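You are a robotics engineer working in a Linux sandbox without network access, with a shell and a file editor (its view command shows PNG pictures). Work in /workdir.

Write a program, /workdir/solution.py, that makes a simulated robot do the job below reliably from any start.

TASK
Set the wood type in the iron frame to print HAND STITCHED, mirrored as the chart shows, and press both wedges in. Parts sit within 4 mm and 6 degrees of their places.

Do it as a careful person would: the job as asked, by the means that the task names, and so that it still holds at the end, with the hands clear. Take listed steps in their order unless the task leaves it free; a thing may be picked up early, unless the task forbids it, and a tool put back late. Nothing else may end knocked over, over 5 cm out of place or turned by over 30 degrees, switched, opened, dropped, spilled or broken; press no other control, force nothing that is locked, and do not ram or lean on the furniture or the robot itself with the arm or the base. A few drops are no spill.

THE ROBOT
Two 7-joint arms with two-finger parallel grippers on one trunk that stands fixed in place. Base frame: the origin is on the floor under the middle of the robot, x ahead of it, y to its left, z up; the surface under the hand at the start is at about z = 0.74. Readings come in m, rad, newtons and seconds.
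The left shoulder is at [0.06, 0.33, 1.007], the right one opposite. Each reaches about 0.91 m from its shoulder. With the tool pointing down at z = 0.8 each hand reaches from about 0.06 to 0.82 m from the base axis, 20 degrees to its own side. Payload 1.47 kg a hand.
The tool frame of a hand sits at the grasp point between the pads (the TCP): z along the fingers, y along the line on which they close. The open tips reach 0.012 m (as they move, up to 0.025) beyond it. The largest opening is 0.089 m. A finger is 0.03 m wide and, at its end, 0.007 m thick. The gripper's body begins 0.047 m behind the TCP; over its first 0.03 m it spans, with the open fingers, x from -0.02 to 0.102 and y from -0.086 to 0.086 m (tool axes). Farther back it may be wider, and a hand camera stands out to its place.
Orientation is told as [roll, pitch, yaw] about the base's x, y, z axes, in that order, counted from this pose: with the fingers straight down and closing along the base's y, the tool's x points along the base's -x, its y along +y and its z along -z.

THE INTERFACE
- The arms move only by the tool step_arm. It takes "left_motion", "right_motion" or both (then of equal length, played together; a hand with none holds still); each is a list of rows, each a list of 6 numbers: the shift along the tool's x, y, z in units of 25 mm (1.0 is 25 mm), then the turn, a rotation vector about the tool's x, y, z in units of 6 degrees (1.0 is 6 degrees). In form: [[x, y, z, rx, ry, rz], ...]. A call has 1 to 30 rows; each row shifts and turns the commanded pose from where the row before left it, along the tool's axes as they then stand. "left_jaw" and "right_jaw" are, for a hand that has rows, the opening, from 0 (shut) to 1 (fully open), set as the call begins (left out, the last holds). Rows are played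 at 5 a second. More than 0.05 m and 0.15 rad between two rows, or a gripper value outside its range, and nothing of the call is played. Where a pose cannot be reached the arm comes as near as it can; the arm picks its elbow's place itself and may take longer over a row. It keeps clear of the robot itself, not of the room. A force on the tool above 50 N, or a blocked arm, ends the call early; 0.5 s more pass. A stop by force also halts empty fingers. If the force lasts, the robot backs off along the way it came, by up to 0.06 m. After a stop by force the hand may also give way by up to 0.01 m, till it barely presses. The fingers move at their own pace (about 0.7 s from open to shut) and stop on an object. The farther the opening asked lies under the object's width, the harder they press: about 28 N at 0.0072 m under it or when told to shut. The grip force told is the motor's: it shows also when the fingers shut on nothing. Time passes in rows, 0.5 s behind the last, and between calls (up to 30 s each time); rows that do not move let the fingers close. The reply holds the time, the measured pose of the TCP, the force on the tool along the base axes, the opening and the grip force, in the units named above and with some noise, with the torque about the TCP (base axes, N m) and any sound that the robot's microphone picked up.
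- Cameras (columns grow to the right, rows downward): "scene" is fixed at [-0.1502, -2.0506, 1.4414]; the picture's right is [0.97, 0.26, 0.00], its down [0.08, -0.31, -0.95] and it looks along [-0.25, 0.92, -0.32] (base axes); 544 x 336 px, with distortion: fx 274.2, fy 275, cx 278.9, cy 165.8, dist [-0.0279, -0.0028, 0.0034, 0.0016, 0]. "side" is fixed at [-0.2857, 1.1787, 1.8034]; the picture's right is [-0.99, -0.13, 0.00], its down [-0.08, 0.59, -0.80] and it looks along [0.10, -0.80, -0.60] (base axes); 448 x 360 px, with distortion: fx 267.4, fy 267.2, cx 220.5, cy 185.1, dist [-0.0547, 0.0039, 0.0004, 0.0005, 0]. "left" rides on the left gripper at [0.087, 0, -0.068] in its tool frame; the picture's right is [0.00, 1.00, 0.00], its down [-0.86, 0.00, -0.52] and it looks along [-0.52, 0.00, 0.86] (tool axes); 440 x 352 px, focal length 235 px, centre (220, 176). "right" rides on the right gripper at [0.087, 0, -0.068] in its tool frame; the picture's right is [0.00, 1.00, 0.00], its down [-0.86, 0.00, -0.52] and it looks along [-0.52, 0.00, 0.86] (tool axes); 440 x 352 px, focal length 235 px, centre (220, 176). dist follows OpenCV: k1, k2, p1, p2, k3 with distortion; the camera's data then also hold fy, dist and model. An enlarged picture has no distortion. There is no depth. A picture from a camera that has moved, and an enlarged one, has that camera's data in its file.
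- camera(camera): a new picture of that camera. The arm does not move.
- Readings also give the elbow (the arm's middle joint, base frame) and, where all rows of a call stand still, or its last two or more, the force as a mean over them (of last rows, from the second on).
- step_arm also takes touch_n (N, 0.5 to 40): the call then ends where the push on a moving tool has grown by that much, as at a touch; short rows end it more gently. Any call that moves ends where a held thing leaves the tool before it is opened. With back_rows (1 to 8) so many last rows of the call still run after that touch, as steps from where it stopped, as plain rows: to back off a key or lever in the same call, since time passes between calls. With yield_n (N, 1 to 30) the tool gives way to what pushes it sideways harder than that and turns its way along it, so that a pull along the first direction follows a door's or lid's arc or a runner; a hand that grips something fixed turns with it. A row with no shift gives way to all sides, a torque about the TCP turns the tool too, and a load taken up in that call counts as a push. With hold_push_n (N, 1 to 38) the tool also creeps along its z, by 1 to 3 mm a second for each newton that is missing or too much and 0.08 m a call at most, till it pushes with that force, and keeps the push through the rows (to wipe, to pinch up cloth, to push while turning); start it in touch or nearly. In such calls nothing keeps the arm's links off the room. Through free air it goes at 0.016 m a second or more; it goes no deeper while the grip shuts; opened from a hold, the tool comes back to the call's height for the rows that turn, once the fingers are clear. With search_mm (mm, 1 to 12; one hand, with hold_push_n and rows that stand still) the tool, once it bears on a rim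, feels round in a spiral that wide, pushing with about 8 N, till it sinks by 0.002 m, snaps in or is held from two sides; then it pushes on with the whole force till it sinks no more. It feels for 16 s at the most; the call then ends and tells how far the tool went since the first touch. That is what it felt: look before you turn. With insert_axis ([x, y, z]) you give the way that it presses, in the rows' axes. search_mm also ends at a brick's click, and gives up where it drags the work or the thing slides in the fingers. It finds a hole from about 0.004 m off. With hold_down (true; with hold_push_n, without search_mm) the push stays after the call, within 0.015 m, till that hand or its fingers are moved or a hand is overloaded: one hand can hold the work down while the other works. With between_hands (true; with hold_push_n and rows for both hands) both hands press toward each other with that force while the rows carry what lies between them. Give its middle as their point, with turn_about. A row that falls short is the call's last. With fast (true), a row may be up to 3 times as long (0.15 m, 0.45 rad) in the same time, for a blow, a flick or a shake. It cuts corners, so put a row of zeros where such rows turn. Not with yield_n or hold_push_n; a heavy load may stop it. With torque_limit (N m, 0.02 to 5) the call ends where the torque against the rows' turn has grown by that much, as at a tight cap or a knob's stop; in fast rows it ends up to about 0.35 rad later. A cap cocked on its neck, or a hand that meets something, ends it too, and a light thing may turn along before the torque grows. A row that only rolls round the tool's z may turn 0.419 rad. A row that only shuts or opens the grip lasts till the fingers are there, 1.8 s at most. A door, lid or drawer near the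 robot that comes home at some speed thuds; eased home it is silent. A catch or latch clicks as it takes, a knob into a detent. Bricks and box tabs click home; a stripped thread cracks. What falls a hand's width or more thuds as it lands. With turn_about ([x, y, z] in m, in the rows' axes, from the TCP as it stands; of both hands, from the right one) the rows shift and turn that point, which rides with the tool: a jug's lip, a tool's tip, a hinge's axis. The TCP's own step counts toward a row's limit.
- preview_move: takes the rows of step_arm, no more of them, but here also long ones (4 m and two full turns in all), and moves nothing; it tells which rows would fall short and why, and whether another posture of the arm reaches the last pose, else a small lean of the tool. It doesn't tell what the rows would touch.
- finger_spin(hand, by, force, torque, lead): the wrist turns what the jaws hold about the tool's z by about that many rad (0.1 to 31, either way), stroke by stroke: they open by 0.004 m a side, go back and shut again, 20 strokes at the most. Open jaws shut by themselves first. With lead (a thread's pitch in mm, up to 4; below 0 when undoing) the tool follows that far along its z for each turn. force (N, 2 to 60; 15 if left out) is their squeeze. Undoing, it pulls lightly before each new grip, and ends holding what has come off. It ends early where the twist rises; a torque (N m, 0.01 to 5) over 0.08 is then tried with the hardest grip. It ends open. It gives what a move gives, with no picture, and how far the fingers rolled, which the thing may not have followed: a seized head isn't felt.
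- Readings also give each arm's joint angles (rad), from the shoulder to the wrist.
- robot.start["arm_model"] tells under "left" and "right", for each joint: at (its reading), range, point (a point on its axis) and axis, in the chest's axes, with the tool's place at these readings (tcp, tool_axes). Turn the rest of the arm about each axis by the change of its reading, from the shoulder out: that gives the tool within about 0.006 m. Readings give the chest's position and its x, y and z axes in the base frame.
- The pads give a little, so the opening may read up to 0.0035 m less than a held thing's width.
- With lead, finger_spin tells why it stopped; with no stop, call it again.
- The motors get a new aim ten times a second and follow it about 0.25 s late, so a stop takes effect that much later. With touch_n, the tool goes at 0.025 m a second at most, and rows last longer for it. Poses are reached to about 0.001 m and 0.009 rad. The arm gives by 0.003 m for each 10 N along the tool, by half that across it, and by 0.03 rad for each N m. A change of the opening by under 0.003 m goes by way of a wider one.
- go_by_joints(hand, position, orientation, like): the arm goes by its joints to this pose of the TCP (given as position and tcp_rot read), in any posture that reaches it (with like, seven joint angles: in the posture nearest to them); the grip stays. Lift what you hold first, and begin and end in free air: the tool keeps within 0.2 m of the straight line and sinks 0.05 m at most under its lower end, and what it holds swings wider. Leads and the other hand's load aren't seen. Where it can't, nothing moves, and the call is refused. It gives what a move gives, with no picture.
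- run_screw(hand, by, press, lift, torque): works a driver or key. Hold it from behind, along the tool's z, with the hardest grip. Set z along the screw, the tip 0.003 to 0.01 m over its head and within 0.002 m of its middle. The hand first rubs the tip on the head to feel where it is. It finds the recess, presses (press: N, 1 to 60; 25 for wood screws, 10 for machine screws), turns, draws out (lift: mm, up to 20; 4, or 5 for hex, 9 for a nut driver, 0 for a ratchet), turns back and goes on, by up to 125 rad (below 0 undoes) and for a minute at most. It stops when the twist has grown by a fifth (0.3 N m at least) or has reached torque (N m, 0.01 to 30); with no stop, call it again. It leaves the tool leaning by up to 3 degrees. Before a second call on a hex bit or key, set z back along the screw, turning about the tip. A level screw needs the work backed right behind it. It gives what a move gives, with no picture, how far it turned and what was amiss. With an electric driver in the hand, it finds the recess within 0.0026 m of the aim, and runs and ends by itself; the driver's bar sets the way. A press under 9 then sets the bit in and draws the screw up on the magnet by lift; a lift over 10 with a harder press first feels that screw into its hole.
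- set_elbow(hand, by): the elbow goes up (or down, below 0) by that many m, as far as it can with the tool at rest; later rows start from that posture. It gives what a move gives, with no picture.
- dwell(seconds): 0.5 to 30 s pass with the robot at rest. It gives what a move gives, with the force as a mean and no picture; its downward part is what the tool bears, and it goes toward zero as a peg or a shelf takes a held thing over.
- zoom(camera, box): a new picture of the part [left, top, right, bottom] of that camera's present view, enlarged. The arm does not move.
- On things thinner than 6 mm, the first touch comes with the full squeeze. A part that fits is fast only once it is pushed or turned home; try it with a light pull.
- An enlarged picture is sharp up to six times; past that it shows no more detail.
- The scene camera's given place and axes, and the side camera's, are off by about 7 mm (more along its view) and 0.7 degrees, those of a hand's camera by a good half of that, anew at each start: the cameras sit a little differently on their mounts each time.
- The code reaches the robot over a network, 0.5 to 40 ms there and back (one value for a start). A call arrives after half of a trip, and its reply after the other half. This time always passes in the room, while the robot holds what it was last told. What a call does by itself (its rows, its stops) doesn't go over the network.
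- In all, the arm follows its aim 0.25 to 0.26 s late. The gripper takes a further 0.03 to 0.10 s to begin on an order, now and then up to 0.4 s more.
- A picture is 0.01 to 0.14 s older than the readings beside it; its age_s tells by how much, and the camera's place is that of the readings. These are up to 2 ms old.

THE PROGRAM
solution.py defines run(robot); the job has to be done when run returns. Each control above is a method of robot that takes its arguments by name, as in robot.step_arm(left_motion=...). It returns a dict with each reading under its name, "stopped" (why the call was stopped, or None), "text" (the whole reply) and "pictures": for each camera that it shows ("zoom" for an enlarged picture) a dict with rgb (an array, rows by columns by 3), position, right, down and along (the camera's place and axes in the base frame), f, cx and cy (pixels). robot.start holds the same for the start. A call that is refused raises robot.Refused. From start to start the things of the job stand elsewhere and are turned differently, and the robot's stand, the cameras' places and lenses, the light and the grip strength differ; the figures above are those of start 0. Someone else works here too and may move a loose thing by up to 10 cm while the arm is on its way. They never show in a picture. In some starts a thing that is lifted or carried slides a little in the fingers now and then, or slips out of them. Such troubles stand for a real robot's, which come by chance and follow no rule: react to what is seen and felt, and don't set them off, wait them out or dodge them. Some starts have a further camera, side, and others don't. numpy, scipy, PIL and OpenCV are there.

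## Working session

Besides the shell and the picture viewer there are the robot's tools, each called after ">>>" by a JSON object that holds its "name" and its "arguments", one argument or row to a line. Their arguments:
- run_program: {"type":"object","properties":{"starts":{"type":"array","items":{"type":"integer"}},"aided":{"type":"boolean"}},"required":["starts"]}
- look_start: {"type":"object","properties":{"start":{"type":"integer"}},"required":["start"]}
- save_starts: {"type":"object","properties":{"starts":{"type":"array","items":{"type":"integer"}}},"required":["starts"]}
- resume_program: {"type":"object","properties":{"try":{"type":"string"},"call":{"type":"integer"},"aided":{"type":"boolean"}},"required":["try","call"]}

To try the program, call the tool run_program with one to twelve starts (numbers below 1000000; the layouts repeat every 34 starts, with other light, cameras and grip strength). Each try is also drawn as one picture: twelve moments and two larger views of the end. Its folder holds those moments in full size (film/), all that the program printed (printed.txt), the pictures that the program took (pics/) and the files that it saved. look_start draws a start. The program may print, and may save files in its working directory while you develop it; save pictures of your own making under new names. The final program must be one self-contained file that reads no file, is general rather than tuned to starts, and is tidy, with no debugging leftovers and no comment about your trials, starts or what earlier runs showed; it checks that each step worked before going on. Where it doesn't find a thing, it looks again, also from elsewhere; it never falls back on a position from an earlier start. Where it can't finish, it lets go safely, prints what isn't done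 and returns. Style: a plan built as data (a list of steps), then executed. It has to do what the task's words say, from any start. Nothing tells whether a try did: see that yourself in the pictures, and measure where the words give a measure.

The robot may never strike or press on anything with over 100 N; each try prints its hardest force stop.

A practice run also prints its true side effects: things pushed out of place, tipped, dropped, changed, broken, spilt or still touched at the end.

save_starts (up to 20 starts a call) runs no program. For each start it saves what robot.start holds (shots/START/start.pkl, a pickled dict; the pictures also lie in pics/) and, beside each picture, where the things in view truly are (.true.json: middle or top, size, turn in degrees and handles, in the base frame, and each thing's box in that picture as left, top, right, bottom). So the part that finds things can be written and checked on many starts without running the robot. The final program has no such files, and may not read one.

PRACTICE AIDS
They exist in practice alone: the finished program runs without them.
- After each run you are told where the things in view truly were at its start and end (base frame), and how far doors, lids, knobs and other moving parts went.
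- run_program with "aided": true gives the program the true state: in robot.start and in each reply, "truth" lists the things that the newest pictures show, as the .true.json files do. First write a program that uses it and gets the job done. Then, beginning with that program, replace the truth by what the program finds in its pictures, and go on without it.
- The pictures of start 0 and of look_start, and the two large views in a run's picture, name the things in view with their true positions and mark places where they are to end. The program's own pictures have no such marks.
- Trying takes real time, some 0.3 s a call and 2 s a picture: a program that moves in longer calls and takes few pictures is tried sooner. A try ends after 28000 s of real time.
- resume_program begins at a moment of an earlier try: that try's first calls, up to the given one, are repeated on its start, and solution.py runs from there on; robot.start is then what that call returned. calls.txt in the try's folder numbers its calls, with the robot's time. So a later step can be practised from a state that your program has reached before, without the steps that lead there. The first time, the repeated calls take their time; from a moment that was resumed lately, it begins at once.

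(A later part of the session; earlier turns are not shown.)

```bash
cd /workdir && ls && wc -l src/*.py
```

```text
data
dev
pics
runs
shots
solution.py
src
start0
v
  155 src/a_head.py
  149 src/b_view.py
  151 src/c_frame.py
  168 src/d_part.py
  144 src/e_find.py
  153 src/e_gwedge.py
   62 src/e_scene.py
  124 src/f_hand.py
 1106 total
```

```bash
cd /workdir && cat src/a_head.py src/b_view.py src/c_frame.py
```

```text
"""Sets wood type in the iron frame so that it prints HAND STITCHED, and presses both wedges in.

Lengths are in metres and angles in radians, unless a name or comment says otherwise.
A pose is a pair (position, rotation matrix) in the robot's base frame.
"""
import itertools

import cv2
import numpy as np
from scipy import ndimage
from scipy.spatial.transform import Rotation

cv2.setNumThreads(1)

MM = 0.001
X, Y, Z = np.eye(3)

# The bench, the trays and the frame. Frame axes: x to the right, y to the back, origin on the top face.
TABLE_Z = 0.74
TRAY_HALF = np.array([150.0, 120.0]) * MM
TRAY_FLOOR, TRAY_HEIGHT, TRAY_RIM = 16 * MM, 21 * MM, 6 * MM
CHART_HALF_WIDTH, CHART_SLOPE = 0.2125, np.radians(62)
FRAME_HALF = np.array([100.0, 55.0]) * MM
FRAME_HEIGHT = 17 * MM
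CHANNEL_HALF = np.array([78.15, 12.75]) * MM
CHANNEL_DEPTH = 10 * MM
LABEL_HALF = np.array([30.0, 6.0]) * MM
LABEL_Y = -46 * MM
ROW_Y = {"back": 24 * MM, "front": -24 * MM}

# The forme as the chart shows it; each row is listed from its right end.
FORME = {"back": ["H", "A", "N", "D", "sprig", "wedge"],
         "front": ["S", "T", "I", "T", "C", "H", "E", "D", "wedge"]}

# Each piece's width (mm). K, L and R are spare letters, which stay where they are.
WIDTH = {"A": 20.4, "C": 18.2, "D": 18.9, "E": 16.1, "H": 21.1, "I": 11.6, "K": 22.6, "L": 15.0, "N": 19.6,
         "R": 21.8, "S": 16.8, "T": 17.5, "sprig": 58.3, "wedge": 16.0}
BODY, TYPE_HEIGHT = 24 * MM, 23 * MM

# Each letter's height on the black face (mm), and its strokes in hundredths of that height.
LETTERS = {
    "A": (16.5, [[-39, -42, 0, 42, 39, -42], [-24, -19, 24, -19]]),
    "C": (15.4, [[36, 24, 22, 39, 0, 42, -24, 34, -36, 12, -36, -12, -24, -34, 0, -42, 22, -39, 37, -22]]),
    "D": (15.5, [[-34, -42, -34, 42, 0, 42, 24, 32, 35, 10, 35, -10, 24, -32, 0, -42, -34, -42]]),
    "E": (14.1, [[32, 42, -31, 42, -31, -42, 33, -42], [-31, 1, 28, 1]]),
    "H": (17.1, [[-33, -42, -33, 42], [33, -42, 33, 42], [-33, 0, 33, 0]]),
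    "I": (19.6, [[0, -42, 0, 42]]),
    "K": (18.5, [[-36, -42, -36, 42], [-36, -10, 28, 42], [-10, 8, 34, -42]]),
    "L": (14.5, [[-27, 42, -27, -42, 29, -42]]),
    "N": (16.1, [[-34, -42, -34, 42, 34, -42, 34, 42]]),
    "R": (17.7, [[-36, -42, -36, 42, 12, 42, 31, 32, 31, 8, 12, -3, -36, -3], [6, -3, 35, -42]]),
    "S": (15.5, [[29, 26, 16, 40, -10, 41, -28, 30, -27, 12, 27, -10, 31, -28, 14, -41, -14, -41, -33, -25]]),
    "T": (16.9, [[-35, 42, 35, 42], [0, 42, 0, -42]])}
# The sprig's leaves and petals (x, y, radius) and its stem, in mm.
SPRIG_DOTS = ([(0.9, 5.4, 3.5), (17.2, 5.4, 3.5), (-7.2, -5.8, 3.5), (9.1, -5.8, 3.5)]
              + [(-20.1 + 5.1 * np.cos(a), 5.2 * np.sin(a), 2.4) for a in np.radians(range(0, 360, 60))])
SPRIG_STEM = [-13, -0.3, -3, -1.2, 11.6, 1.1, 24.5, -1.3]

# The hand. Tool axes at zero roll, pitch and yaw, and the camera's place and axes in the tool frame.
TOOL_DOWN = np.diag([-1.0, 1.0, -1.0])
CAMERA_AT = np.array([0.087, 0.0, -0.068])
CAMERA_LEAN = 0.5445
CAMERA_AXES = np.array([[0, -np.cos(CAMERA_LEAN), -np.sin(CAMERA_LEAN)],
                        [1, 0, 0],
                        [0, -np.sin(CAMERA_LEAN), np.cos(CAMERA_LEAN)]])
PICTURE = np.array([440, 352])
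FULL_OPENING = 0.0889


def wrap(angle):
    return (angle + np.pi) % (2 * np.pi) - np.pi


def unit(v):
    return v / (np.linalg.norm(v, axis=-1, keepdims=True) + 1e-12)


def spin(axis, angle):
    """Rotation matrices about one unit axis, for one angle or an array of them."""
    k = np.cross(np.eye(3), axis)
    a = np.asarray(angle, float)[..., None, None]
    return np.eye(3) + np.sin(a) * k + (1 - np.cos(a)) * (k @ k)


def turn_by(vector):
    return Rotation.from_rotvec(vector).as_matrix()


def turn_between(a, b):
    """The rotation vector, in base axes, that takes rotation a to rotation b."""
    return Rotation.from_matrix(b @ np.swapaxes(a, -1, -2)).as_rotvec()


def angle_between(a, b):
    return np.linalg.norm(turn_between(a, b), axis=-1)


def grid(*axes):
    """All combinations of the given coordinates, one point to a row."""
    return np.stack(np.meshgrid(*axes, indexing="ij"), -1).reshape(-1, len(axes))


def finger_reach(opening):
    """How far the fingertips stand out beyond the TCP at this opening."""
    return np.interp(opening / MM, [0, 13, 24, 36, 49, 67, 89], [24.3, 25.2, 25.3, 24.5, 23.0, 19.6, 12.4]) * MM


BOX_CORNERS = grid([-1, 1], [-1, 1], [-1, 1])
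# For each of a box's twelve edges: its direction, and the outward normals of the two faces that meet in it.
BOX_EDGES = np.array([[np.eye(3)[a], u * np.eye(3)[a - 2], v * np.eye(3)[a - 1]]
                      for a in range(3) for u in (-1, 1) for v in (-1, 1)])


class Box:
    """A box in the room: its middle, its axes and its half sizes."""

    def __init__(self, position, axes, half):
        self.position = np.array(position, float)
        self.axes = np.array(axes, float)
        self.half = np.array(half, float)

    def to_base(self, local):
        return np.asarray(local) @ self.axes.T + self.position

    def to_local(self, points):
        return (points - self.position) @ self.axes

    def corners(self, margin=0.0):
        return self.to_base(BOX_CORNERS * (self.half + margin))

    def distance(self, points):
        """How far the points lie outside the box (below 0: inside)."""
        return (np.abs(self.to_local(points)) - self.half).max(-1)

    def hides(self, eye, points, margin=0.0):
        """Which of the points the box hides from the eye."""
        origin = self.to_local(eye)
        rays = self.to_local(points) - origin + 1e-12
        a, b = (-self.half - margin - origin) / rays, (self.half + margin - origin) / rays
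        enter, leave = np.minimum(a, b).max(-1), np.maximum(a, b).min(-1)
        return (enter < leave) & (enter < 1) & (leave > 0)

    def edges(self, view):
        """Points on the edges that the view sees, as shares of the half sizes, and their directions."""
        eye = self.to_local(view.position)
        middles = (BOX_EDGES[:, 1] + BOX_EDGES[:, 2]) * self.half
        facing = np.einsum("efc,ec->ef", BOX_EDGES[:, 1:], unit(eye - middles)).max(1)
        points, tangents = [], []
        for along, one, other in BOX_EDGES[facing > 0.08]:
            run = np.linspace(-0.8, 0.8, int(along @ self.half / 0.002) + 2)
            points.append(one + other + run[:, None] * along)
            tangents.append(np.tile(along, (len(run), 1)))
        return np.concatenate(points), np.concatenate(tangents)


# ---------------------------------------------------------------- pictures

def sample(image, pixels):
    """The image at an array of sub-pixel places."""
    flat = pixels.reshape(-1, 2).astype(np.float32)
    count = len(flat)
    flat = np.concatenate([flat, np.zeros((-count % 1024, 2), np.float32)]).reshape(-1, 1024, 2)
    values = cv2.remap(image, flat, None, cv2.INTER_LINEAR, borderMode=cv2.BORDER_REPLICATE)
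    return values.reshape(-1, *image.shape[2:])[:count].reshape(pixels.shape[:-1] + image.shape[2:])


def stitch(whole, tiles, zoom):
    """One large picture from the enlarged tiles of a view, exposed like the plain picture."""
    width, height = PICTURE
    large = cv2.resize(whole["rgb"], None, fx=zoom, fy=zoom, interpolation=cv2.INTER_CUBIC)

    def tone(rgb):
        small = cv2.resize(rgb, None, fx=0.125, fy=0.125, interpolation=cv2.INTER_AREA)
        return cv2.GaussianBlur(small.astype(np.float32), (0, 0), 4) + 2

    for tile in tiles:
        left = round(whole["cx"] * zoom - tile["cx"])
        top = round(whole["cy"] * zoom - tile["cy"])
        part = large[top:top + height, left:left + width]
        gain = cv2.resize(tone(part) / tone(tile["rgb"]), (width, height))
        part[:] = np.clip(tile["rgb"] * gain, 0, 255)
    steady = {key: np.mean([p[key] for p in [whole] + tiles], 0) for key in ("position", "right", "down", "along")}
    return dict(steady, rgb=large, f=whole["f"] * zoom, cx=whole["cx"] * zoom, cy=whole["cy"] * zoom)


class View:
    """A hand camera's picture.

    mount holds that camera's errors and is shared by all its views: its shift, its turn, and the arm's offset.
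    wood is the bench top's log colour; left out, it is taken from the picture.
    """

    def __init__(self, picture, mount, opening, wood=None):
        self.rgb = picture["rgb"]
        self.f = picture["f"]
        self.centre = np.array([picture["cx"], picture["cy"]]) - 0.5
        self.size = np.array(self.rgb.shape[1::-1])
        axes = np.array([picture["right"], picture["down"], picture["along"]]).T
        self.told = np.array(picture["position"]), Rotation.from_matrix(axes).as_matrix()
        self.mount = mount
        self.opening = opening
        self.refresh()
        self.wood = self.commonest_warm_colour() if wood is None else wood

    def commonest_warm_colour(self):
        colour = log_colour(self.rgb[::6, ::6])[self.clear[::6, ::6] > 0]
        warmth = colour[:, 0] - colour[:, 2]
        lit = colour[:, 1] > np.percentile(colour[:, 1], 90) - 0.7
        return np.median(colour[lit & (warmth > np.percentile(warmth[lit], 95) - 0.2)], 0)

    def aim(self, mount):
        position, axes = self.told
        self.position = position + axes @ mount[:3] + mount[6:]
        self.axes = axes @ turn_by(mount[3:6])

    def refresh(self):
        """Takes over the mount's present values and marks where the fingers cover the picture."""
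        position, axes = self.told
        self.aim(self.mount)
        tool = axes @ CAMERA_AXES.T
        tcp = position - tool @ CAMERA_AT + self.mount[6:]
        self.tool = tcp, tool
        self.clear = np.ones(self.rgb.shape[:2], np.uint8)
        tip = finger_reach(self.opening)
        shapes = [grid([-0.04, 0.04], [-0.05, 0.05], [-0.06, -0.046])]
        for side, (thick, near, far) in itertools.product((-1, 1), ((8, 22, -1), (15, 45, 17), (30, 70, 38))):
            shapes.append(grid([-17 * MM, 17 * MM], side * (self.opening / 2 + np.array([-0.5, thick]) * MM),
                               tip - np.array([near, far]) * MM))
        for corners in shapes:
            outline = cv2.convexHull(self.project(corners @ tool.T + tcp).astype(np.int32))
            cv2.fillConvexPoly(self.clear, outline, 0)

    def project(self, points):
        local = (points - self.position) @ self.axes
        return local[..., :2] / np.maximum(local[..., 2:], 0.01) * self.f + self.centre

    def rays(self, pixels):
        flat = (pixels - self.centre) / self.f
        return np.concatenate([flat, np.ones_like(flat[..., :1])], -1) @ self.axes.T

    def on_level(self, pixels, z):
        rays = self.rays(pixels)
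        return self.position + rays * (z - self.position[2]) / np.minimum(rays[..., 2:], -1e-3)

    def pixel_size(self, point):
        return (point - self.position) @ self.axes[:, 2] / self.f

    def shows(self, pixels, border=3):
        inside = ((pixels >= border) & (pixels < self.size - 1 - border)).all(-1)
        at = np.clip(pixels, 0, self.size - 1).astype(int)
        return inside & (self.clear[at[..., 1], at[..., 0]] > 0)


def log_colour(rgb):
    return np.log(np.asarray(rgb, np.float32) + 6)


def find_edges(view, points, tangents, reach, contrast=None):
    """Looks across each model edge point for the picture's edge.

    contrast gives for each point the colour change to expect along the normal; None takes any change.
    Returns the pixels found, the normals there and the edges' strengths (0 where there is none).
    """
    pixels = view.project(points)
    along = unit(view.project(points + tangents * MM) - pixels)
    normals = along[:, ::-1] * [1, -1]
    size = view.pixel_size(points.mean(0))
    pitch = max(0.8, 0.2 * MM / size)
    half = int(reach / size / pitch) + 3
    offsets = np.arange(-half, half + 1) * pitch
    lines = pixels[:, None] + normals[:, None] * offsets[:, None]
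    strips = lines[:, :, None] + along[:, None, None] * (np.linspace(-2, 2, 5) * pitch)[:, None]
    profile = log_colour(sample(view.rgb, strips).mean(2, dtype=np.float32))
    slope = ndimage.gaussian_filter1d(profile, 0.9, axis=1, order=1, mode="nearest")
    slope = np.linalg.norm(slope, axis=2) if contrast is None else np.einsum("nkc,nc->nk", slope, contrast)
    before, here, after = slope[:, :-2], slope[:, 1:-1], slope[:, 2:]
    peaks = (here > before) & (here >= after) & (here > 0) & view.shows(lines[:, 1:-1])
    nearness = np.exp(-(offsets[1:-1] / offsets[-1]) ** 2)
    best = np.argmax(peaks * np.sqrt(np.maximum(here, 0)) * nearness, axis=1)
    pick = np.arange(len(points)), best
    shift = (before[pick] - after[pick]) / (2 * (before[pick] - 2 * here[pick] + after[pick]) - 1e-9)
    found = pixels + normals * (offsets[best + 1] + np.clip(shift, -1, 1) * pitch)[:, None]
    return found, normals, here[pick] * peaks[pick] * view.shows(pixels)


def robust_fit(misses, start, steps, scale, prior):
    """Gauss-Newton on misses(values) that gives outliers beyond scale little weight.

    prior is a pair (expected values, their spreads), which are weighed against misses of that scale.
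    """
    values = np.array(start, float)
    expected, spread = prior
    stiffness = (scale / np.asarray(spread, float)) ** 2
    now = misses(values)
    slopes = np.stack([(misses(values + 1e-5 * e) - now) / 1e-5 for e in np.eye(len(values))], 1)
    for _ in range(steps):
        weights = 1 / (1 + (now / scale) ** 2) ** 2
        step = np.linalg.solve(slopes.T * weights @ slopes + np.diag(stiffness),
                               -slopes.T @ (weights * now) - stiffness * (values - expected))
        values += step
        now = now + slopes @ step
    return values, now


# ---------------------------------------------------------------- the bench and the frame

class Bench:
    """The bench from above, in cells, sorted by colour into wood, iron, pale things and brass."""

    CELL = 2.5 * MM
    XS = np.arange(0.22, 0.98, CELL)
    YS = np.arange(-0.68, 0.72, CELL)

    def __init__(self, views, z):
        shape = len(self.XS), len(self.YS)
        self.cells = grid(self.XS, self.YS, [z]).reshape(*shape, 3)
        self.seen = np.zeros(shape, np.float32)
        votes = np.zeros((4, *shape), np.float32)
        for view in views:
            pixels = view.project(self.cells)
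            shown = view.shows(pixels)
            votes += shown * self.kinds(log_colour(sample(cv2.blur(view.rgb, (3, 3)), pixels)) - view.wood)
            self.seen += shown
        self.wood, self.iron, self.pale, self.brass = votes / np.maximum(self.seen, 1)

    @staticmethod
    def kinds(colour):
        red, green, blue = np.moveaxis(colour, -1, 0)
        grey = red - blue < -0.27
        brass = green - blue > 0.3
        return np.array([~grey & ~brass & (green > -0.45), grey & (green < -0.08), grey & (green >= -0.08), brass])

    def at(self, layer, points):
        index = (points[..., :2] - [self.XS[0], self.YS[0]]) / self.CELL
        return sample(layer.astype(np.float32), index[..., ::-1])

    def match(self, layer, half, yaws, band=0.03):
        """Where a rectangle's border best shows in the layer, with nothing round it: score, x, y, yaw."""
        count = int(np.hypot(*half) / self.CELL) + 8
        span = np.arange(-count, count + 1) * self.CELL
        offsets = grid(span, span, [0]).reshape(len(span), len(span), 3)
        found = []
        for yaw in np.radians(yaws):
            outside = (np.abs(offsets @ spin(Z, yaw))[..., :2] - half).max(-1)
            inner, ring = (outside < 0) & (outside > -band), (outside > 4 * MM) & (outside < 16 * MM)
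            kernel = (inner / inner.sum() - ring / ring.sum()).astype(np.float32)
            scores = cv2.filter2D(layer.astype(np.float32), -1, kernel, borderType=cv2.BORDER_CONSTANT)
            found.append((scores.max(), *self.cells.reshape(-1, 3)[scores.argmax(), :2], yaw))
        return max(found)


class Frame:
    """The iron frame's place: the middle of its top face, and its turn."""

    def __init__(self, x, y, yaw):
        self.values = np.array([x, y, yaw])
        self.position = np.array([x, y, TABLE_Z + FRAME_HEIGHT])
        self.axes = spin(Z, yaw)

    def to_base(self, local):
        return np.asarray(local) @ self.axes.T + self.position

    def to_local(self, points):
        return (points - self.position) @ self.axes

    def covers(self, point, margin):
        return (np.abs(self.to_local(point)[..., :2]) < FRAME_HALF + margin).all(-1)

    def boxes(self):
        """The frame as solid boxes: the plate under the channels, the three rails and the two ends."""
        (x, y), (inner_x, inner_y), row = FRAME_HALF, CHANNEL_HALF, ROW_Y["back"]
        spans = [(-x, x, -y, y, -CHANNEL_DEPTH), (-x, x, inner_y - row, row - inner_y, 0),
                 (-x, x, row + inner_y, y, 0), (-x, x, -y, -row - inner_y, 0),
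                 (inner_x, x, -y, y, 0), (-x, -inner_x, -y, y, 0)]
        return [box_between(self, [x0, y0, -FRAME_HEIGHT], [x1, y1, top]) for x0, x1, y0, y1, top in spans]

    def edges(self, view, detail):
        """Points on the edges that the view shows well, their directions and the colour change across them."""
        eye = self.to_local(view.position)
        points, outward = rectangle(FRAME_HALF, 0)
        wall_shows = ((eye - points) * outward).sum(1) > 0
        sets = [(points - wall_shows[:, None] * Z * FRAME_HEIGHT, outward, [1, 0, -1])]
        if detail:
            sets = [(points[~wall_shows], outward[~wall_shows], [0.8, 0.2, -0.4]),
                    (*rectangle(LABEL_HALF, LABEL_Y), [-0.6, -0.4, 0.2])]
            for y in ROW_Y.values():
                points, outward = rectangle(CHANNEL_HALF, y)
                wall_shows = (unit(eye - points) * outward).sum(1) < -0.12
                sets.append((points[wall_shows], outward[wall_shows], [0.4, 0.4, 0.4]))
        points, outward = (np.concatenate([s[i] for s in sets]) for i in (0, 1))
        contrast = np.concatenate([np.tile(s[2], (len(s[0]), 1)) for s in sets])
        return points, np.cross(outward, Z), contrast


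def box_between(holder, low, high):
    """The box between two corners, which are given in the holder's axes."""
    return Box(holder.to_base(np.add(low, high) / 2), holder.axes, np.subtract(high, low) / 2)


def rectangle(half, y):
    """Points round a level rectangle, with the outward directions."""
    points, outward = [], []
    for axis, side in itertools.product((0, 1), (-1, 1)):
        run = np.linspace(-1, 1, int(half[1 - axis] / 0.003) + 4)[1:-1] * half[1 - axis]
        points.append(np.eye(3)[axis] * side * half[axis] + run[:, None] * np.eye(3)[1 - axis] + y * Y)
        outward.append(np.tile(np.eye(3)[axis] * side, (len(run), 1)))
    return np.concatenate(points), np.concatenate(outward)


def locate_frame(bench):
    """The frame's rough place: an iron rectangle with no iron round it and brass on its front. Or None."""
    score, x, y, yaw = bench.match(bench.iron, FRAME_HALF, range(0, 180, 4), band=0.06)
    if score < 0.45:
        return None
    label = grid(np.linspace(-36, 36, 25) * MM, LABEL_Y + np.linspace(-10, 10, 9) * MM, [0])
    return max((Frame(x, y, yaw), Frame(x, y, yaw + np.pi)),
               key=lambda frame: bench.at(bench.brass, frame.to_base(label)).sum())


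def fit_frame(frame, views, reaches, mounts=()):
    """Fits the frame, and the camera mounts that are given, to the edges in the views.

    Returns the frame and the share of its edge points that agree.
    """
    def aim_views(values):
        for i, mount in enumerate(mounts):
            for view in views:
                if view.mount is mount:
                    view.aim(values[3 + 9 * i:12 + 9 * i])

    def misses(values):
        aim_views(values)
        trial = Frame(*values[:3])
        return np.concatenate([((view.project(trial.to_base(points)) - found) * normals).sum(1)
                               * view.pixel_size(frame.position) for view, points, found, normals in marks])

    values = np.concatenate([frame.values, *mounts])
    spread = [0.02, 0.02, 0.2] + ([0.001] * 3 + [0.003] * 3 + [0.0004] * 3) * len(mounts)
    for reach in reaches:
        marks, tried = [], 0
        for view in views:
            points, tangents, contrast = frame.edges(view, detail=reach < 4 * MM)
            found, normals, strength = find_edges(view, frame.to_base(points), tangents @ frame.axes.T, reach, contrast)
            good = strength > 0.03
            marks.append((view, points[good], found[good], normals[good]))
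            tried += view.shows(view.project(frame.to_base(points))).sum()
        expected = np.concatenate([frame.values, np.zeros(9 * len(mounts))])
        values, left = robust_fit(misses, values, 8, reach / 2.5, (expected, np.multiply(spread, 1 + reach / MM)))
        aim_views(values)
        frame = Frame(*values[:3])
    for i, mount in enumerate(mounts):
        mount[:] = values[3 + 9 * i:12 + 9 * i]
    return frame, (np.abs(left) < 0.6 * MM).sum() / max(tried, 20)
```

```bash
cd /workdir && cat src/d_part.py src/e_find.py
```

```text
# ---------------------------------------------------------------- the pieces of type

# The 24 ways to lay a box's axes onto themselves, and its six faces as (right, up, outward).
BOX_SWAPS = np.round(Rotation.create_group("O").as_matrix())
BOX_FACES = np.array([[np.eye(3)[a - 2] * s, np.eye(3)[a - 1], np.eye(3)[a] * s] for a in range(3) for s in (1, -1)])
INK_CELL = 0.5 * MM


def size_of(name):
    return np.array([WIDTH[name] * MM, BODY, TYPE_HEIGHT])


def draw_marks(name):
    """The ink on a piece's black face and on its front face, as pictures 128 cells wide, read from outside."""
    def pixels(places):
        return np.round((np.reshape(places, (-1, 2)) * [8, -8] + 255.5) * 8).astype(np.int32)

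    black, red = np.zeros((2, 512, 512), np.uint8)
    if name == "sprig":
        for x, y, radius in SPRIG_DOTS:
            cv2.circle(black, pixels([x, y])[0].tolist(), int(radius * 64), 255, -1, shift=3)
        cv2.polylines(black, [pixels(SPRIG_STEM)], False, 255, 8, shift=3)
        cv2.circle(red, pixels([0, 4.9])[0].tolist(), 4 * 64, 255, -1, shift=3)
    else:
        height, strokes = LETTERS[name]
        for stroke in strokes:
            stroke = np.reshape(stroke, (-1, 2)) / 100
            cv2.polylines(black, [pixels(stroke * [-height, height])], False, 255, int(1.5 * height), shift=3)
            cv2.polylines(red, [pixels(stroke * 8.3 + [0, 5.1])], False, 255, 13, shift=3)
    return [cv2.GaussianBlur(cv2.resize(ink, (128, 128), interpolation=cv2.INTER_AREA) / np.float32(255), (0, 0), 1.0)
            for ink in (black, red)]


MARKS = {name: draw_marks(name) for name in [*LETTERS, "sprig"]}


class Block(Box):
    """A piece of type. Once it is read, z leaves the black face and -y the face with the red mark."""

    name = None
    lead = likeness = stain = 0.0

    @property
    def credit(self):
        """How well the views bear the piece out; true pieces come well above a half."""
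        return self.support + min(self.likeness, 90) / 300 - 2 * max(self.stain - 0.06, 0)

    def skin(self):
        """Points along all the edges."""
        run = np.linspace(-1, 1, 13)[:, None, None]
        return self.to_base(((BOX_EDGES[:, 1] + BOX_EDGES[:, 2] + run * BOX_EDGES[:, 0]) * self.half).reshape(-1, 3))

    def boxes(self):
        return [self]

    def ink(self, face, views, others):
        """The black ink, the red ink and what is not wood on one face, and how well each of its cells is seen."""
        right, up, outward = face
        columns, rows = (int((np.abs(axis) @ self.half - MM) / INK_CELL) for axis in (right, up))
        across, down = ((np.arange(-n, n) + 0.5) * INK_CELL for n in (min(columns, 64), min(rows, 64)))
        points = self.to_base(outward * self.half + across[:, None] * right - down[:, None, None] * up)
        middle = self.to_base(outward * self.half)
        ink = np.zeros((3, *points.shape[:2]), np.float32)
        total, seen = np.zeros_like(ink[:2])
        for view in views:
            facing = unit(view.position - middle) @ self.axes @ outward
            if facing < 0.2:
                continue
            pixels = view.project(points)
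            shown = view.shows(pixels)
            for box in others:
                shown &= ~box.hides(view.position, points, 0.3 * MM)
            if shown.mean() < 0.3:
                continue
            colour = cv2.GaussianBlur(log_colour(sample(view.rgb, pixels)), (0, 0), 0.7) - view.wood
            red, green, blue = np.moveaxis(colour, -1, 0)
            black = cv2.morphologyEx(red, cv2.MORPH_BLACKHAT, np.ones((17, 17), np.uint8))
            black *= black > 0.2
            warmth = red - green - np.median((red - green)[shown])
            redness = np.clip((warmth - 0.08) / 0.45, 0, 1)
            grain = max(view.pixel_size(middle), 0.35 * MM) / facing
            quality = shown * np.clip((2.6 * MM - grain) / (1.6 * MM), 0, 1)
            alien = ((red - blue < -0.27) & (black == 0)) | (green - blue > 0.3 - np.minimum(green, 0) / 2)
            ink += quality ** 3 * np.array([np.clip(black / 0.9, 0, 1) * (1 - redness), redness, alien])
            total += quality ** 3
            seen = np.maximum(seen, quality)
        return ink / (total + 1e-6), seen

    def read(self, views, others):
        """Names the piece and sets its axes and size by the marks on its faces.

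        likeness is how much ink (square mm) that explains, lead how much better it is than the next reading,
        and stain the share of the faces that then looks wrong.
        """
        near = [box for box in others if box.distance(self.position) < 0.05]
        gains, inked, area = {}, 0, 1
        for face in BOX_FACES:
            ink, seen = self.ink(face, views, near)
            inked += (seen * ink ** 2).sum() * (INK_CELL / MM) ** 2
            area += seen.sum() * (INK_CELL / MM) ** 2
            for quarter in range(4):
                up = np.round(turn_by(face[2] * -quarter * np.pi / 2) @ face[1])
                turned, weight = np.rot90(ink, quarter, (1, 2)), np.rot90(seen, quarter)
                window = tuple(slice(64 - n // 2, 64 + n // 2) for n in weight.shape)
                for name, marks in MARKS.items():
                    gains[name, *face[2], *up] = [
                        (weight * mark[window] * (2 * layer - mark[window])).sum() * (INK_CELL / MM) ** 2
                        for layer, mark in zip(turned, marks)]
        readings = []
        for name, (i, swap) in itertools.product(MARKS, enumerate(BOX_SWAPS)):
            _, back, top = swap.T
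            gain = gains[name, *top, *back][0] + 2 * gains[name, *-back, *top][1]
            misfit = np.abs(np.abs(swap.T) @ self.half * 2 - size_of(name)) / MM
            readings.append((gain - 6 * np.maximum(misfit - 0.5, 0).sum(), gain, name, i))
        (best, self.likeness, self.name, i), (second, *_) = sorted(readings, reverse=True)[:2]
        self.lead, self.stain = best - second, (inked - self.likeness) / area
        self.axes = self.axes @ BOX_SWAPS[i]
        half = size_of(self.name) / 2
        self.position = self.to_base((np.abs(BOX_SWAPS[i].T) @ self.half - half) * np.round(self.axes[2]))
        self.half = half
        return self


def fit_part(part, views, reaches, others=(), spread=(0.01,) * 3 + (0.3,) * 3, stretch=0.0):
    """Moves the part onto the edges in the views, and notes as its support how well they then bear it out.

    spread is how far it may shift along and turn about its own axes, stretch how far its size may change.
    """
    def misses(values):
        axes = part.axes @ turn_by(values[3:6])
        position = part.to_base(values[:3])
        return np.concatenate([((view.project(points * (part.half + values[6:]) @ axes.T + position) - found)
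                                * normals).sum(1) * view.pixel_size(position)
                               for view, points, found, normals, _ in marks])

    views = [view for view in views if view.shows(view.project(part.corners())).any()]
    near = [box for box in others if box.distance(part.position) < 0.05]
    prior = np.zeros(9), np.concatenate([spread, [stretch] * 3]) + 1e-7
    for reach in reaches:
        marks, tried = [], 0
        for view in views:
            points, tangents = part.edges(view)
            places = part.to_base(points * part.half)
            shown = view.shows(view.project(places))
            for box in near:
                shown &= ~box.hides(view.position, places, -MM)
            found, normals, strength = find_edges(view, places, tangents @ part.axes.T, reach)
            good = shown & (strength > 0.025)
            marks.append((view, points[good], found[good], normals[good], np.minimum(strength[good] / 0.07, 1)))
            tried += shown.sum()
        if sum(len(mark[1]) for mark in marks) < 12:
            part.support = 0.0
            break
        values, left = robust_fit(misses, np.zeros(9), 6, reach / 2.5, prior)
        part.position, part.axes = part.to_base(values[:3]), part.axes @ turn_by(values[3:6])
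        part.half = part.half + values[6:]
        part.support = np.concatenate([mark[4] for mark in marks]) @ np.exp(-(left / (0.45 * MM)) ** 2) / tried
    return part


def rests(part, others, slack):
    """Whether the part stands on something without sinking into anything."""
    skin = part.skin()
    gaps = np.array([[box.distance(skin - Z * drop).min() for drop in (0, slack)]
                     for box in others if box.distance(part.position) < 0.05] + [[1, 1]])
    return gaps[:, 0].min() > -slack and (gaps[:, 1] < np.minimum(0, gaps[:, 0] - slack / 4)).any()


# ---------------------------------------------------------------- finding the type

PART_LEVEL = 0.762
# One rotation for each way that a box's three axes can lie, in steps of about four degrees.
RODRIGUES = grid(*[np.linspace(-0.42, 0.42, 25)] * 3)
RODRIGUES = RODRIGUES[np.abs(RODRIGUES).sum(1) < 1.03]
BOX_TURNS = Rotation.from_quat(np.c_[RODRIGUES, np.ones(len(RODRIGUES))]).as_matrix().astype(np.float32)


class Lines:
    """The short straight edges in a view that have wood on one side and that no known thing explains."""

    def __init__(self, view):
        self.view = view
        tone = (np.sqrt(view.rgb[..., 0], dtype=np.float32) * 15.9).astype(np.uint8)
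        found = cv2.createLineSegmentDetector(quant=1.2).detect(tone)[0]
        self.ends = np.zeros((0, 2, 2)) if found is None else found.reshape(-1, 2, 2).astype(float)
        self.marks = self.ends[:, :1] + np.diff(self.ends, axis=1) * np.linspace(0.1, 0.9, 5)[:, None]
        rays = view.rays(self.ends)
        self.normals = unit(np.cross(rays[:, 0], rays[:, 1]))
        self.places = view.on_level(self.marks, PART_LEVEL)
        run = self.ends[:, 1] - self.ends[:, 0]
        self.lengths = np.linalg.norm(run, axis=1) * view.pixel_size(self.places[:, 2])
        across = unit(run)[:, None, ::-1] * [1, -1]
        sides = np.array([log_colour(sample(view.rgb, self.marks + s * across).mean(1)) for s in (-4, -2, 2, 4)])
        step, ramp = np.linalg.norm([sides[1] - sides[2], sides[0] - sides[3]], axis=2)
        self.live = ((self.lengths > 4.5 * MM) & (self.lengths < 66 * MM) & view.shows(self.marks).all(1)
                     & (step > 0.08) & (step > 0.66 * ramp) & Bench.kinds(sides[1:3] - view.wood)[0].any(0))

    def distances(self, point):
        """How near the point each line passes, as the view sees them."""
        return np.linalg.norm(self.marks - self.view.project(point), axis=2).min(1) * self.view.pixel_size(point)

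    def explain(self, corners):
        """Drops the lines within the outline of these corners."""
        outline = cv2.convexHull(self.view.project(corners).astype(np.float32))
        for i in np.flatnonzero(self.live):
            self.live[i] = any(cv2.pointPolygonTest(outline, tuple(p), False) < 0 for p in self.marks[i, ::2])


def likely_turns(normals, weights, count):
    """The box orientations whose axes explain most of the lines, given as normals of their planes."""
    misses = np.abs(BOX_TURNS.transpose(2, 0, 1) @ normals.T.astype(np.float32))
    votes = np.sqrt(np.maximum(1 - (misses / 0.06) ** 2, 0) @ weights).sum(0)
    turns = []
    for level in [True] + [False] * count:
        turn = BOX_TURNS[(votes * (BOX_TURNS[:, 2, 2] > 0.9999) if level else votes).argmax()].astype(float)
        if not level:
            votes[np.abs(BOX_TURNS.transpose(0, 2, 1) @ turn).max(2).min(1) > 0.98] = 0
        for scale in (0.04, 0.025, 0.02):
            axes = turn.T[np.abs(normals @ turn).argmin(1)]
            miss, slopes = (axes * normals).sum(1), np.cross(axes, normals) * (Z if level else 1)
            weighted = slopes.T * weights / (1 + (miss / scale) ** 2) ** 2
            turn = turn_by(-np.linalg.solve(weighted @ slopes + 1e-4 * np.eye(3), weighted @ miss)) @ turn
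        turns.append(turn)
    return turns


def likely_boxes(line_sets, point, axes):
    """For each shape of block, the place near the point where most lines lie on its edges, with its vote."""
    reach = 60
    plane = grid(*[np.arange(-reach, reach + 1) * MM] * 2).astype(np.float32)
    votes = np.zeros((12, 2 * reach + 1, 2 * reach + 1), np.float32)
    for lines in line_sets:
        near = lines.live & (lines.distances(point) < 45 * MM)
        eye = (lines.view.position - point) @ axes
        normals, lengths = lines.normals[near] @ axes, lines.lengths[near]
        for a in range(3):
            mine = np.abs(normals[:, a]) < 0.015 + 0.3 * MM / lengths
            middles = (lines.places[near][mine, 2] - point) @ axes
            flat = normals[mine][:, [a - 2, a - 1]].astype(np.float32)
            gaps = plane @ flat.T - (normals[mine] * eye).sum(1) + normals[mine, a] * middles[:, a]
            layer = np.minimum(np.maximum(1 - (gaps / (1.3 * MM)) ** 2, 0) @ lengths[mine], 0.026)
            for e in range(4 * a, 4 * a + 4):
                if (BOX_EDGES[e, 1:] @ eye).max() > 0.012:
                    votes[e] += layer.reshape(votes.shape[1:])
    found = []
    for long_axis, width in itertools.product(range(3), (6, 8, 10, 29)):
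        half = np.where(np.arange(3) == long_axis, width, 12)
        span = np.minimum(half + 8, reach - half)
        total = 0
        for a in range(3):
            layer = 0
            for e in range(4 * a, 4 * a + 4):
                at = reach + ((BOX_EDGES[e, 1] + BOX_EDGES[e, 2]) * half).astype(int)
                layer = layer + votes[(e, *(slice(at[k] - span[k], at[k] + span[k] + 1) for k in (a - 2, a - 1)))]
            total = total + np.expand_dims(layer.T if a == 1 else layer, a)
        rise = sum(np.ix_(*[np.arange(-n, n + 1) * up for n, up in zip(span, axes[2])]))
        foot = point[2] + (rise - np.abs(axes[2]) @ half) * MM - TABLE_Z
        total *= (foot > -3 * MM) * np.where(foot < 0.02, 1, 0.8)
        offset = np.array(np.unravel_index(total.argmax(), total.shape)) - span
        found.append((total.max(), Block(point + axes @ offset * MM, axes, half * MM)))
    return found


def block_near(line_sets, point, others):
    """The block that fits the views best near the point, or None."""
    line_sets = [lines for lines in line_sets if lines.view.shows(lines.view.project(point))]
    if len(line_sets) < 2:
        return None
    normals = np.concatenate([lines.normals[lines.live] for lines in line_sets])
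    weights = np.concatenate([(np.minimum(lines.lengths, 0.024) / (1 + (lines.distances(point) / 0.018) ** 4))
                              [lines.live] for lines in line_sets])
    keep = weights > 0.7 * MM
    guesses = [guess for axes in likely_turns(normals[keep], weights[keep], 3)
               for guess in likely_boxes(line_sets, point, axes)]
    guesses.sort(key=lambda guess: -guess[0])
    views = [lines.view for lines in line_sets]
    near = [box for box in others if box.distance(point) < 0.07]
    resting = (block for _, block in guesses if rests(block, near, 3.5 * MM))
    blocks = [fit_part(block, views, (1.5 * MM, MM), near, stretch=MM) for block in itertools.islice(resting, 5)]
    blocks = sorted((block for block in blocks if block.support > 0.35), key=lambda block: -block.support)
    blocks = [fit_part(block.read(views, near), views, (1.2 * MM, 0.8 * MM), near) for block in blocks[:3]]
    blocks = [block.read(views, near) for block in blocks if rests(block, near, 2 * MM)]
    return max(blocks, key=lambda block: block.credit, default=None)


def find_blocks(views, others, wanted):
    """The blocks in the views. others are known boxes; wanted tells which points may belong to a new block."""
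    line_sets = [Lines(view) for view in views]
    for lines in line_sets:
        lines.live &= wanted(lines.places[:, 2])
    blocks = []
    cells = grid(Bench.XS, Bench.YS, [PART_LEVEL])
    barred = np.zeros(len(cells), bool)
    for _ in range(60):
        places = np.concatenate([lines.places[lines.live] for lines in line_sets])
        weights = np.concatenate([np.minimum(lines.lengths[lines.live], 0.024) for lines in line_sets])
        density = np.histogram2d(*places[..., :2].reshape(-1, 2).T, weights=np.repeat(weights, 5) / 5,
                                 bins=[np.append(s, s[-1] + Bench.CELL) for s in (Bench.XS, Bench.YS)])[0]
        density = cv2.GaussianBlur(density, (0, 0), 4).ravel() * 100 * ~barred
        if density.max() < 0.04:
            break
        point = cells[density.argmax()]
        block = block_near(line_sets, point, others + blocks)
        DEBUG.append((point, density.max(), block))
        if block and block.credit > 0.5:
            blocks.append(block)
            for lines in line_sets:
                lines.explain(block.corners(1.5 * MM))
        barred |= np.linalg.norm(cells - point, axis=1) < 0.012
    return blocks
DEBUG=[]
```

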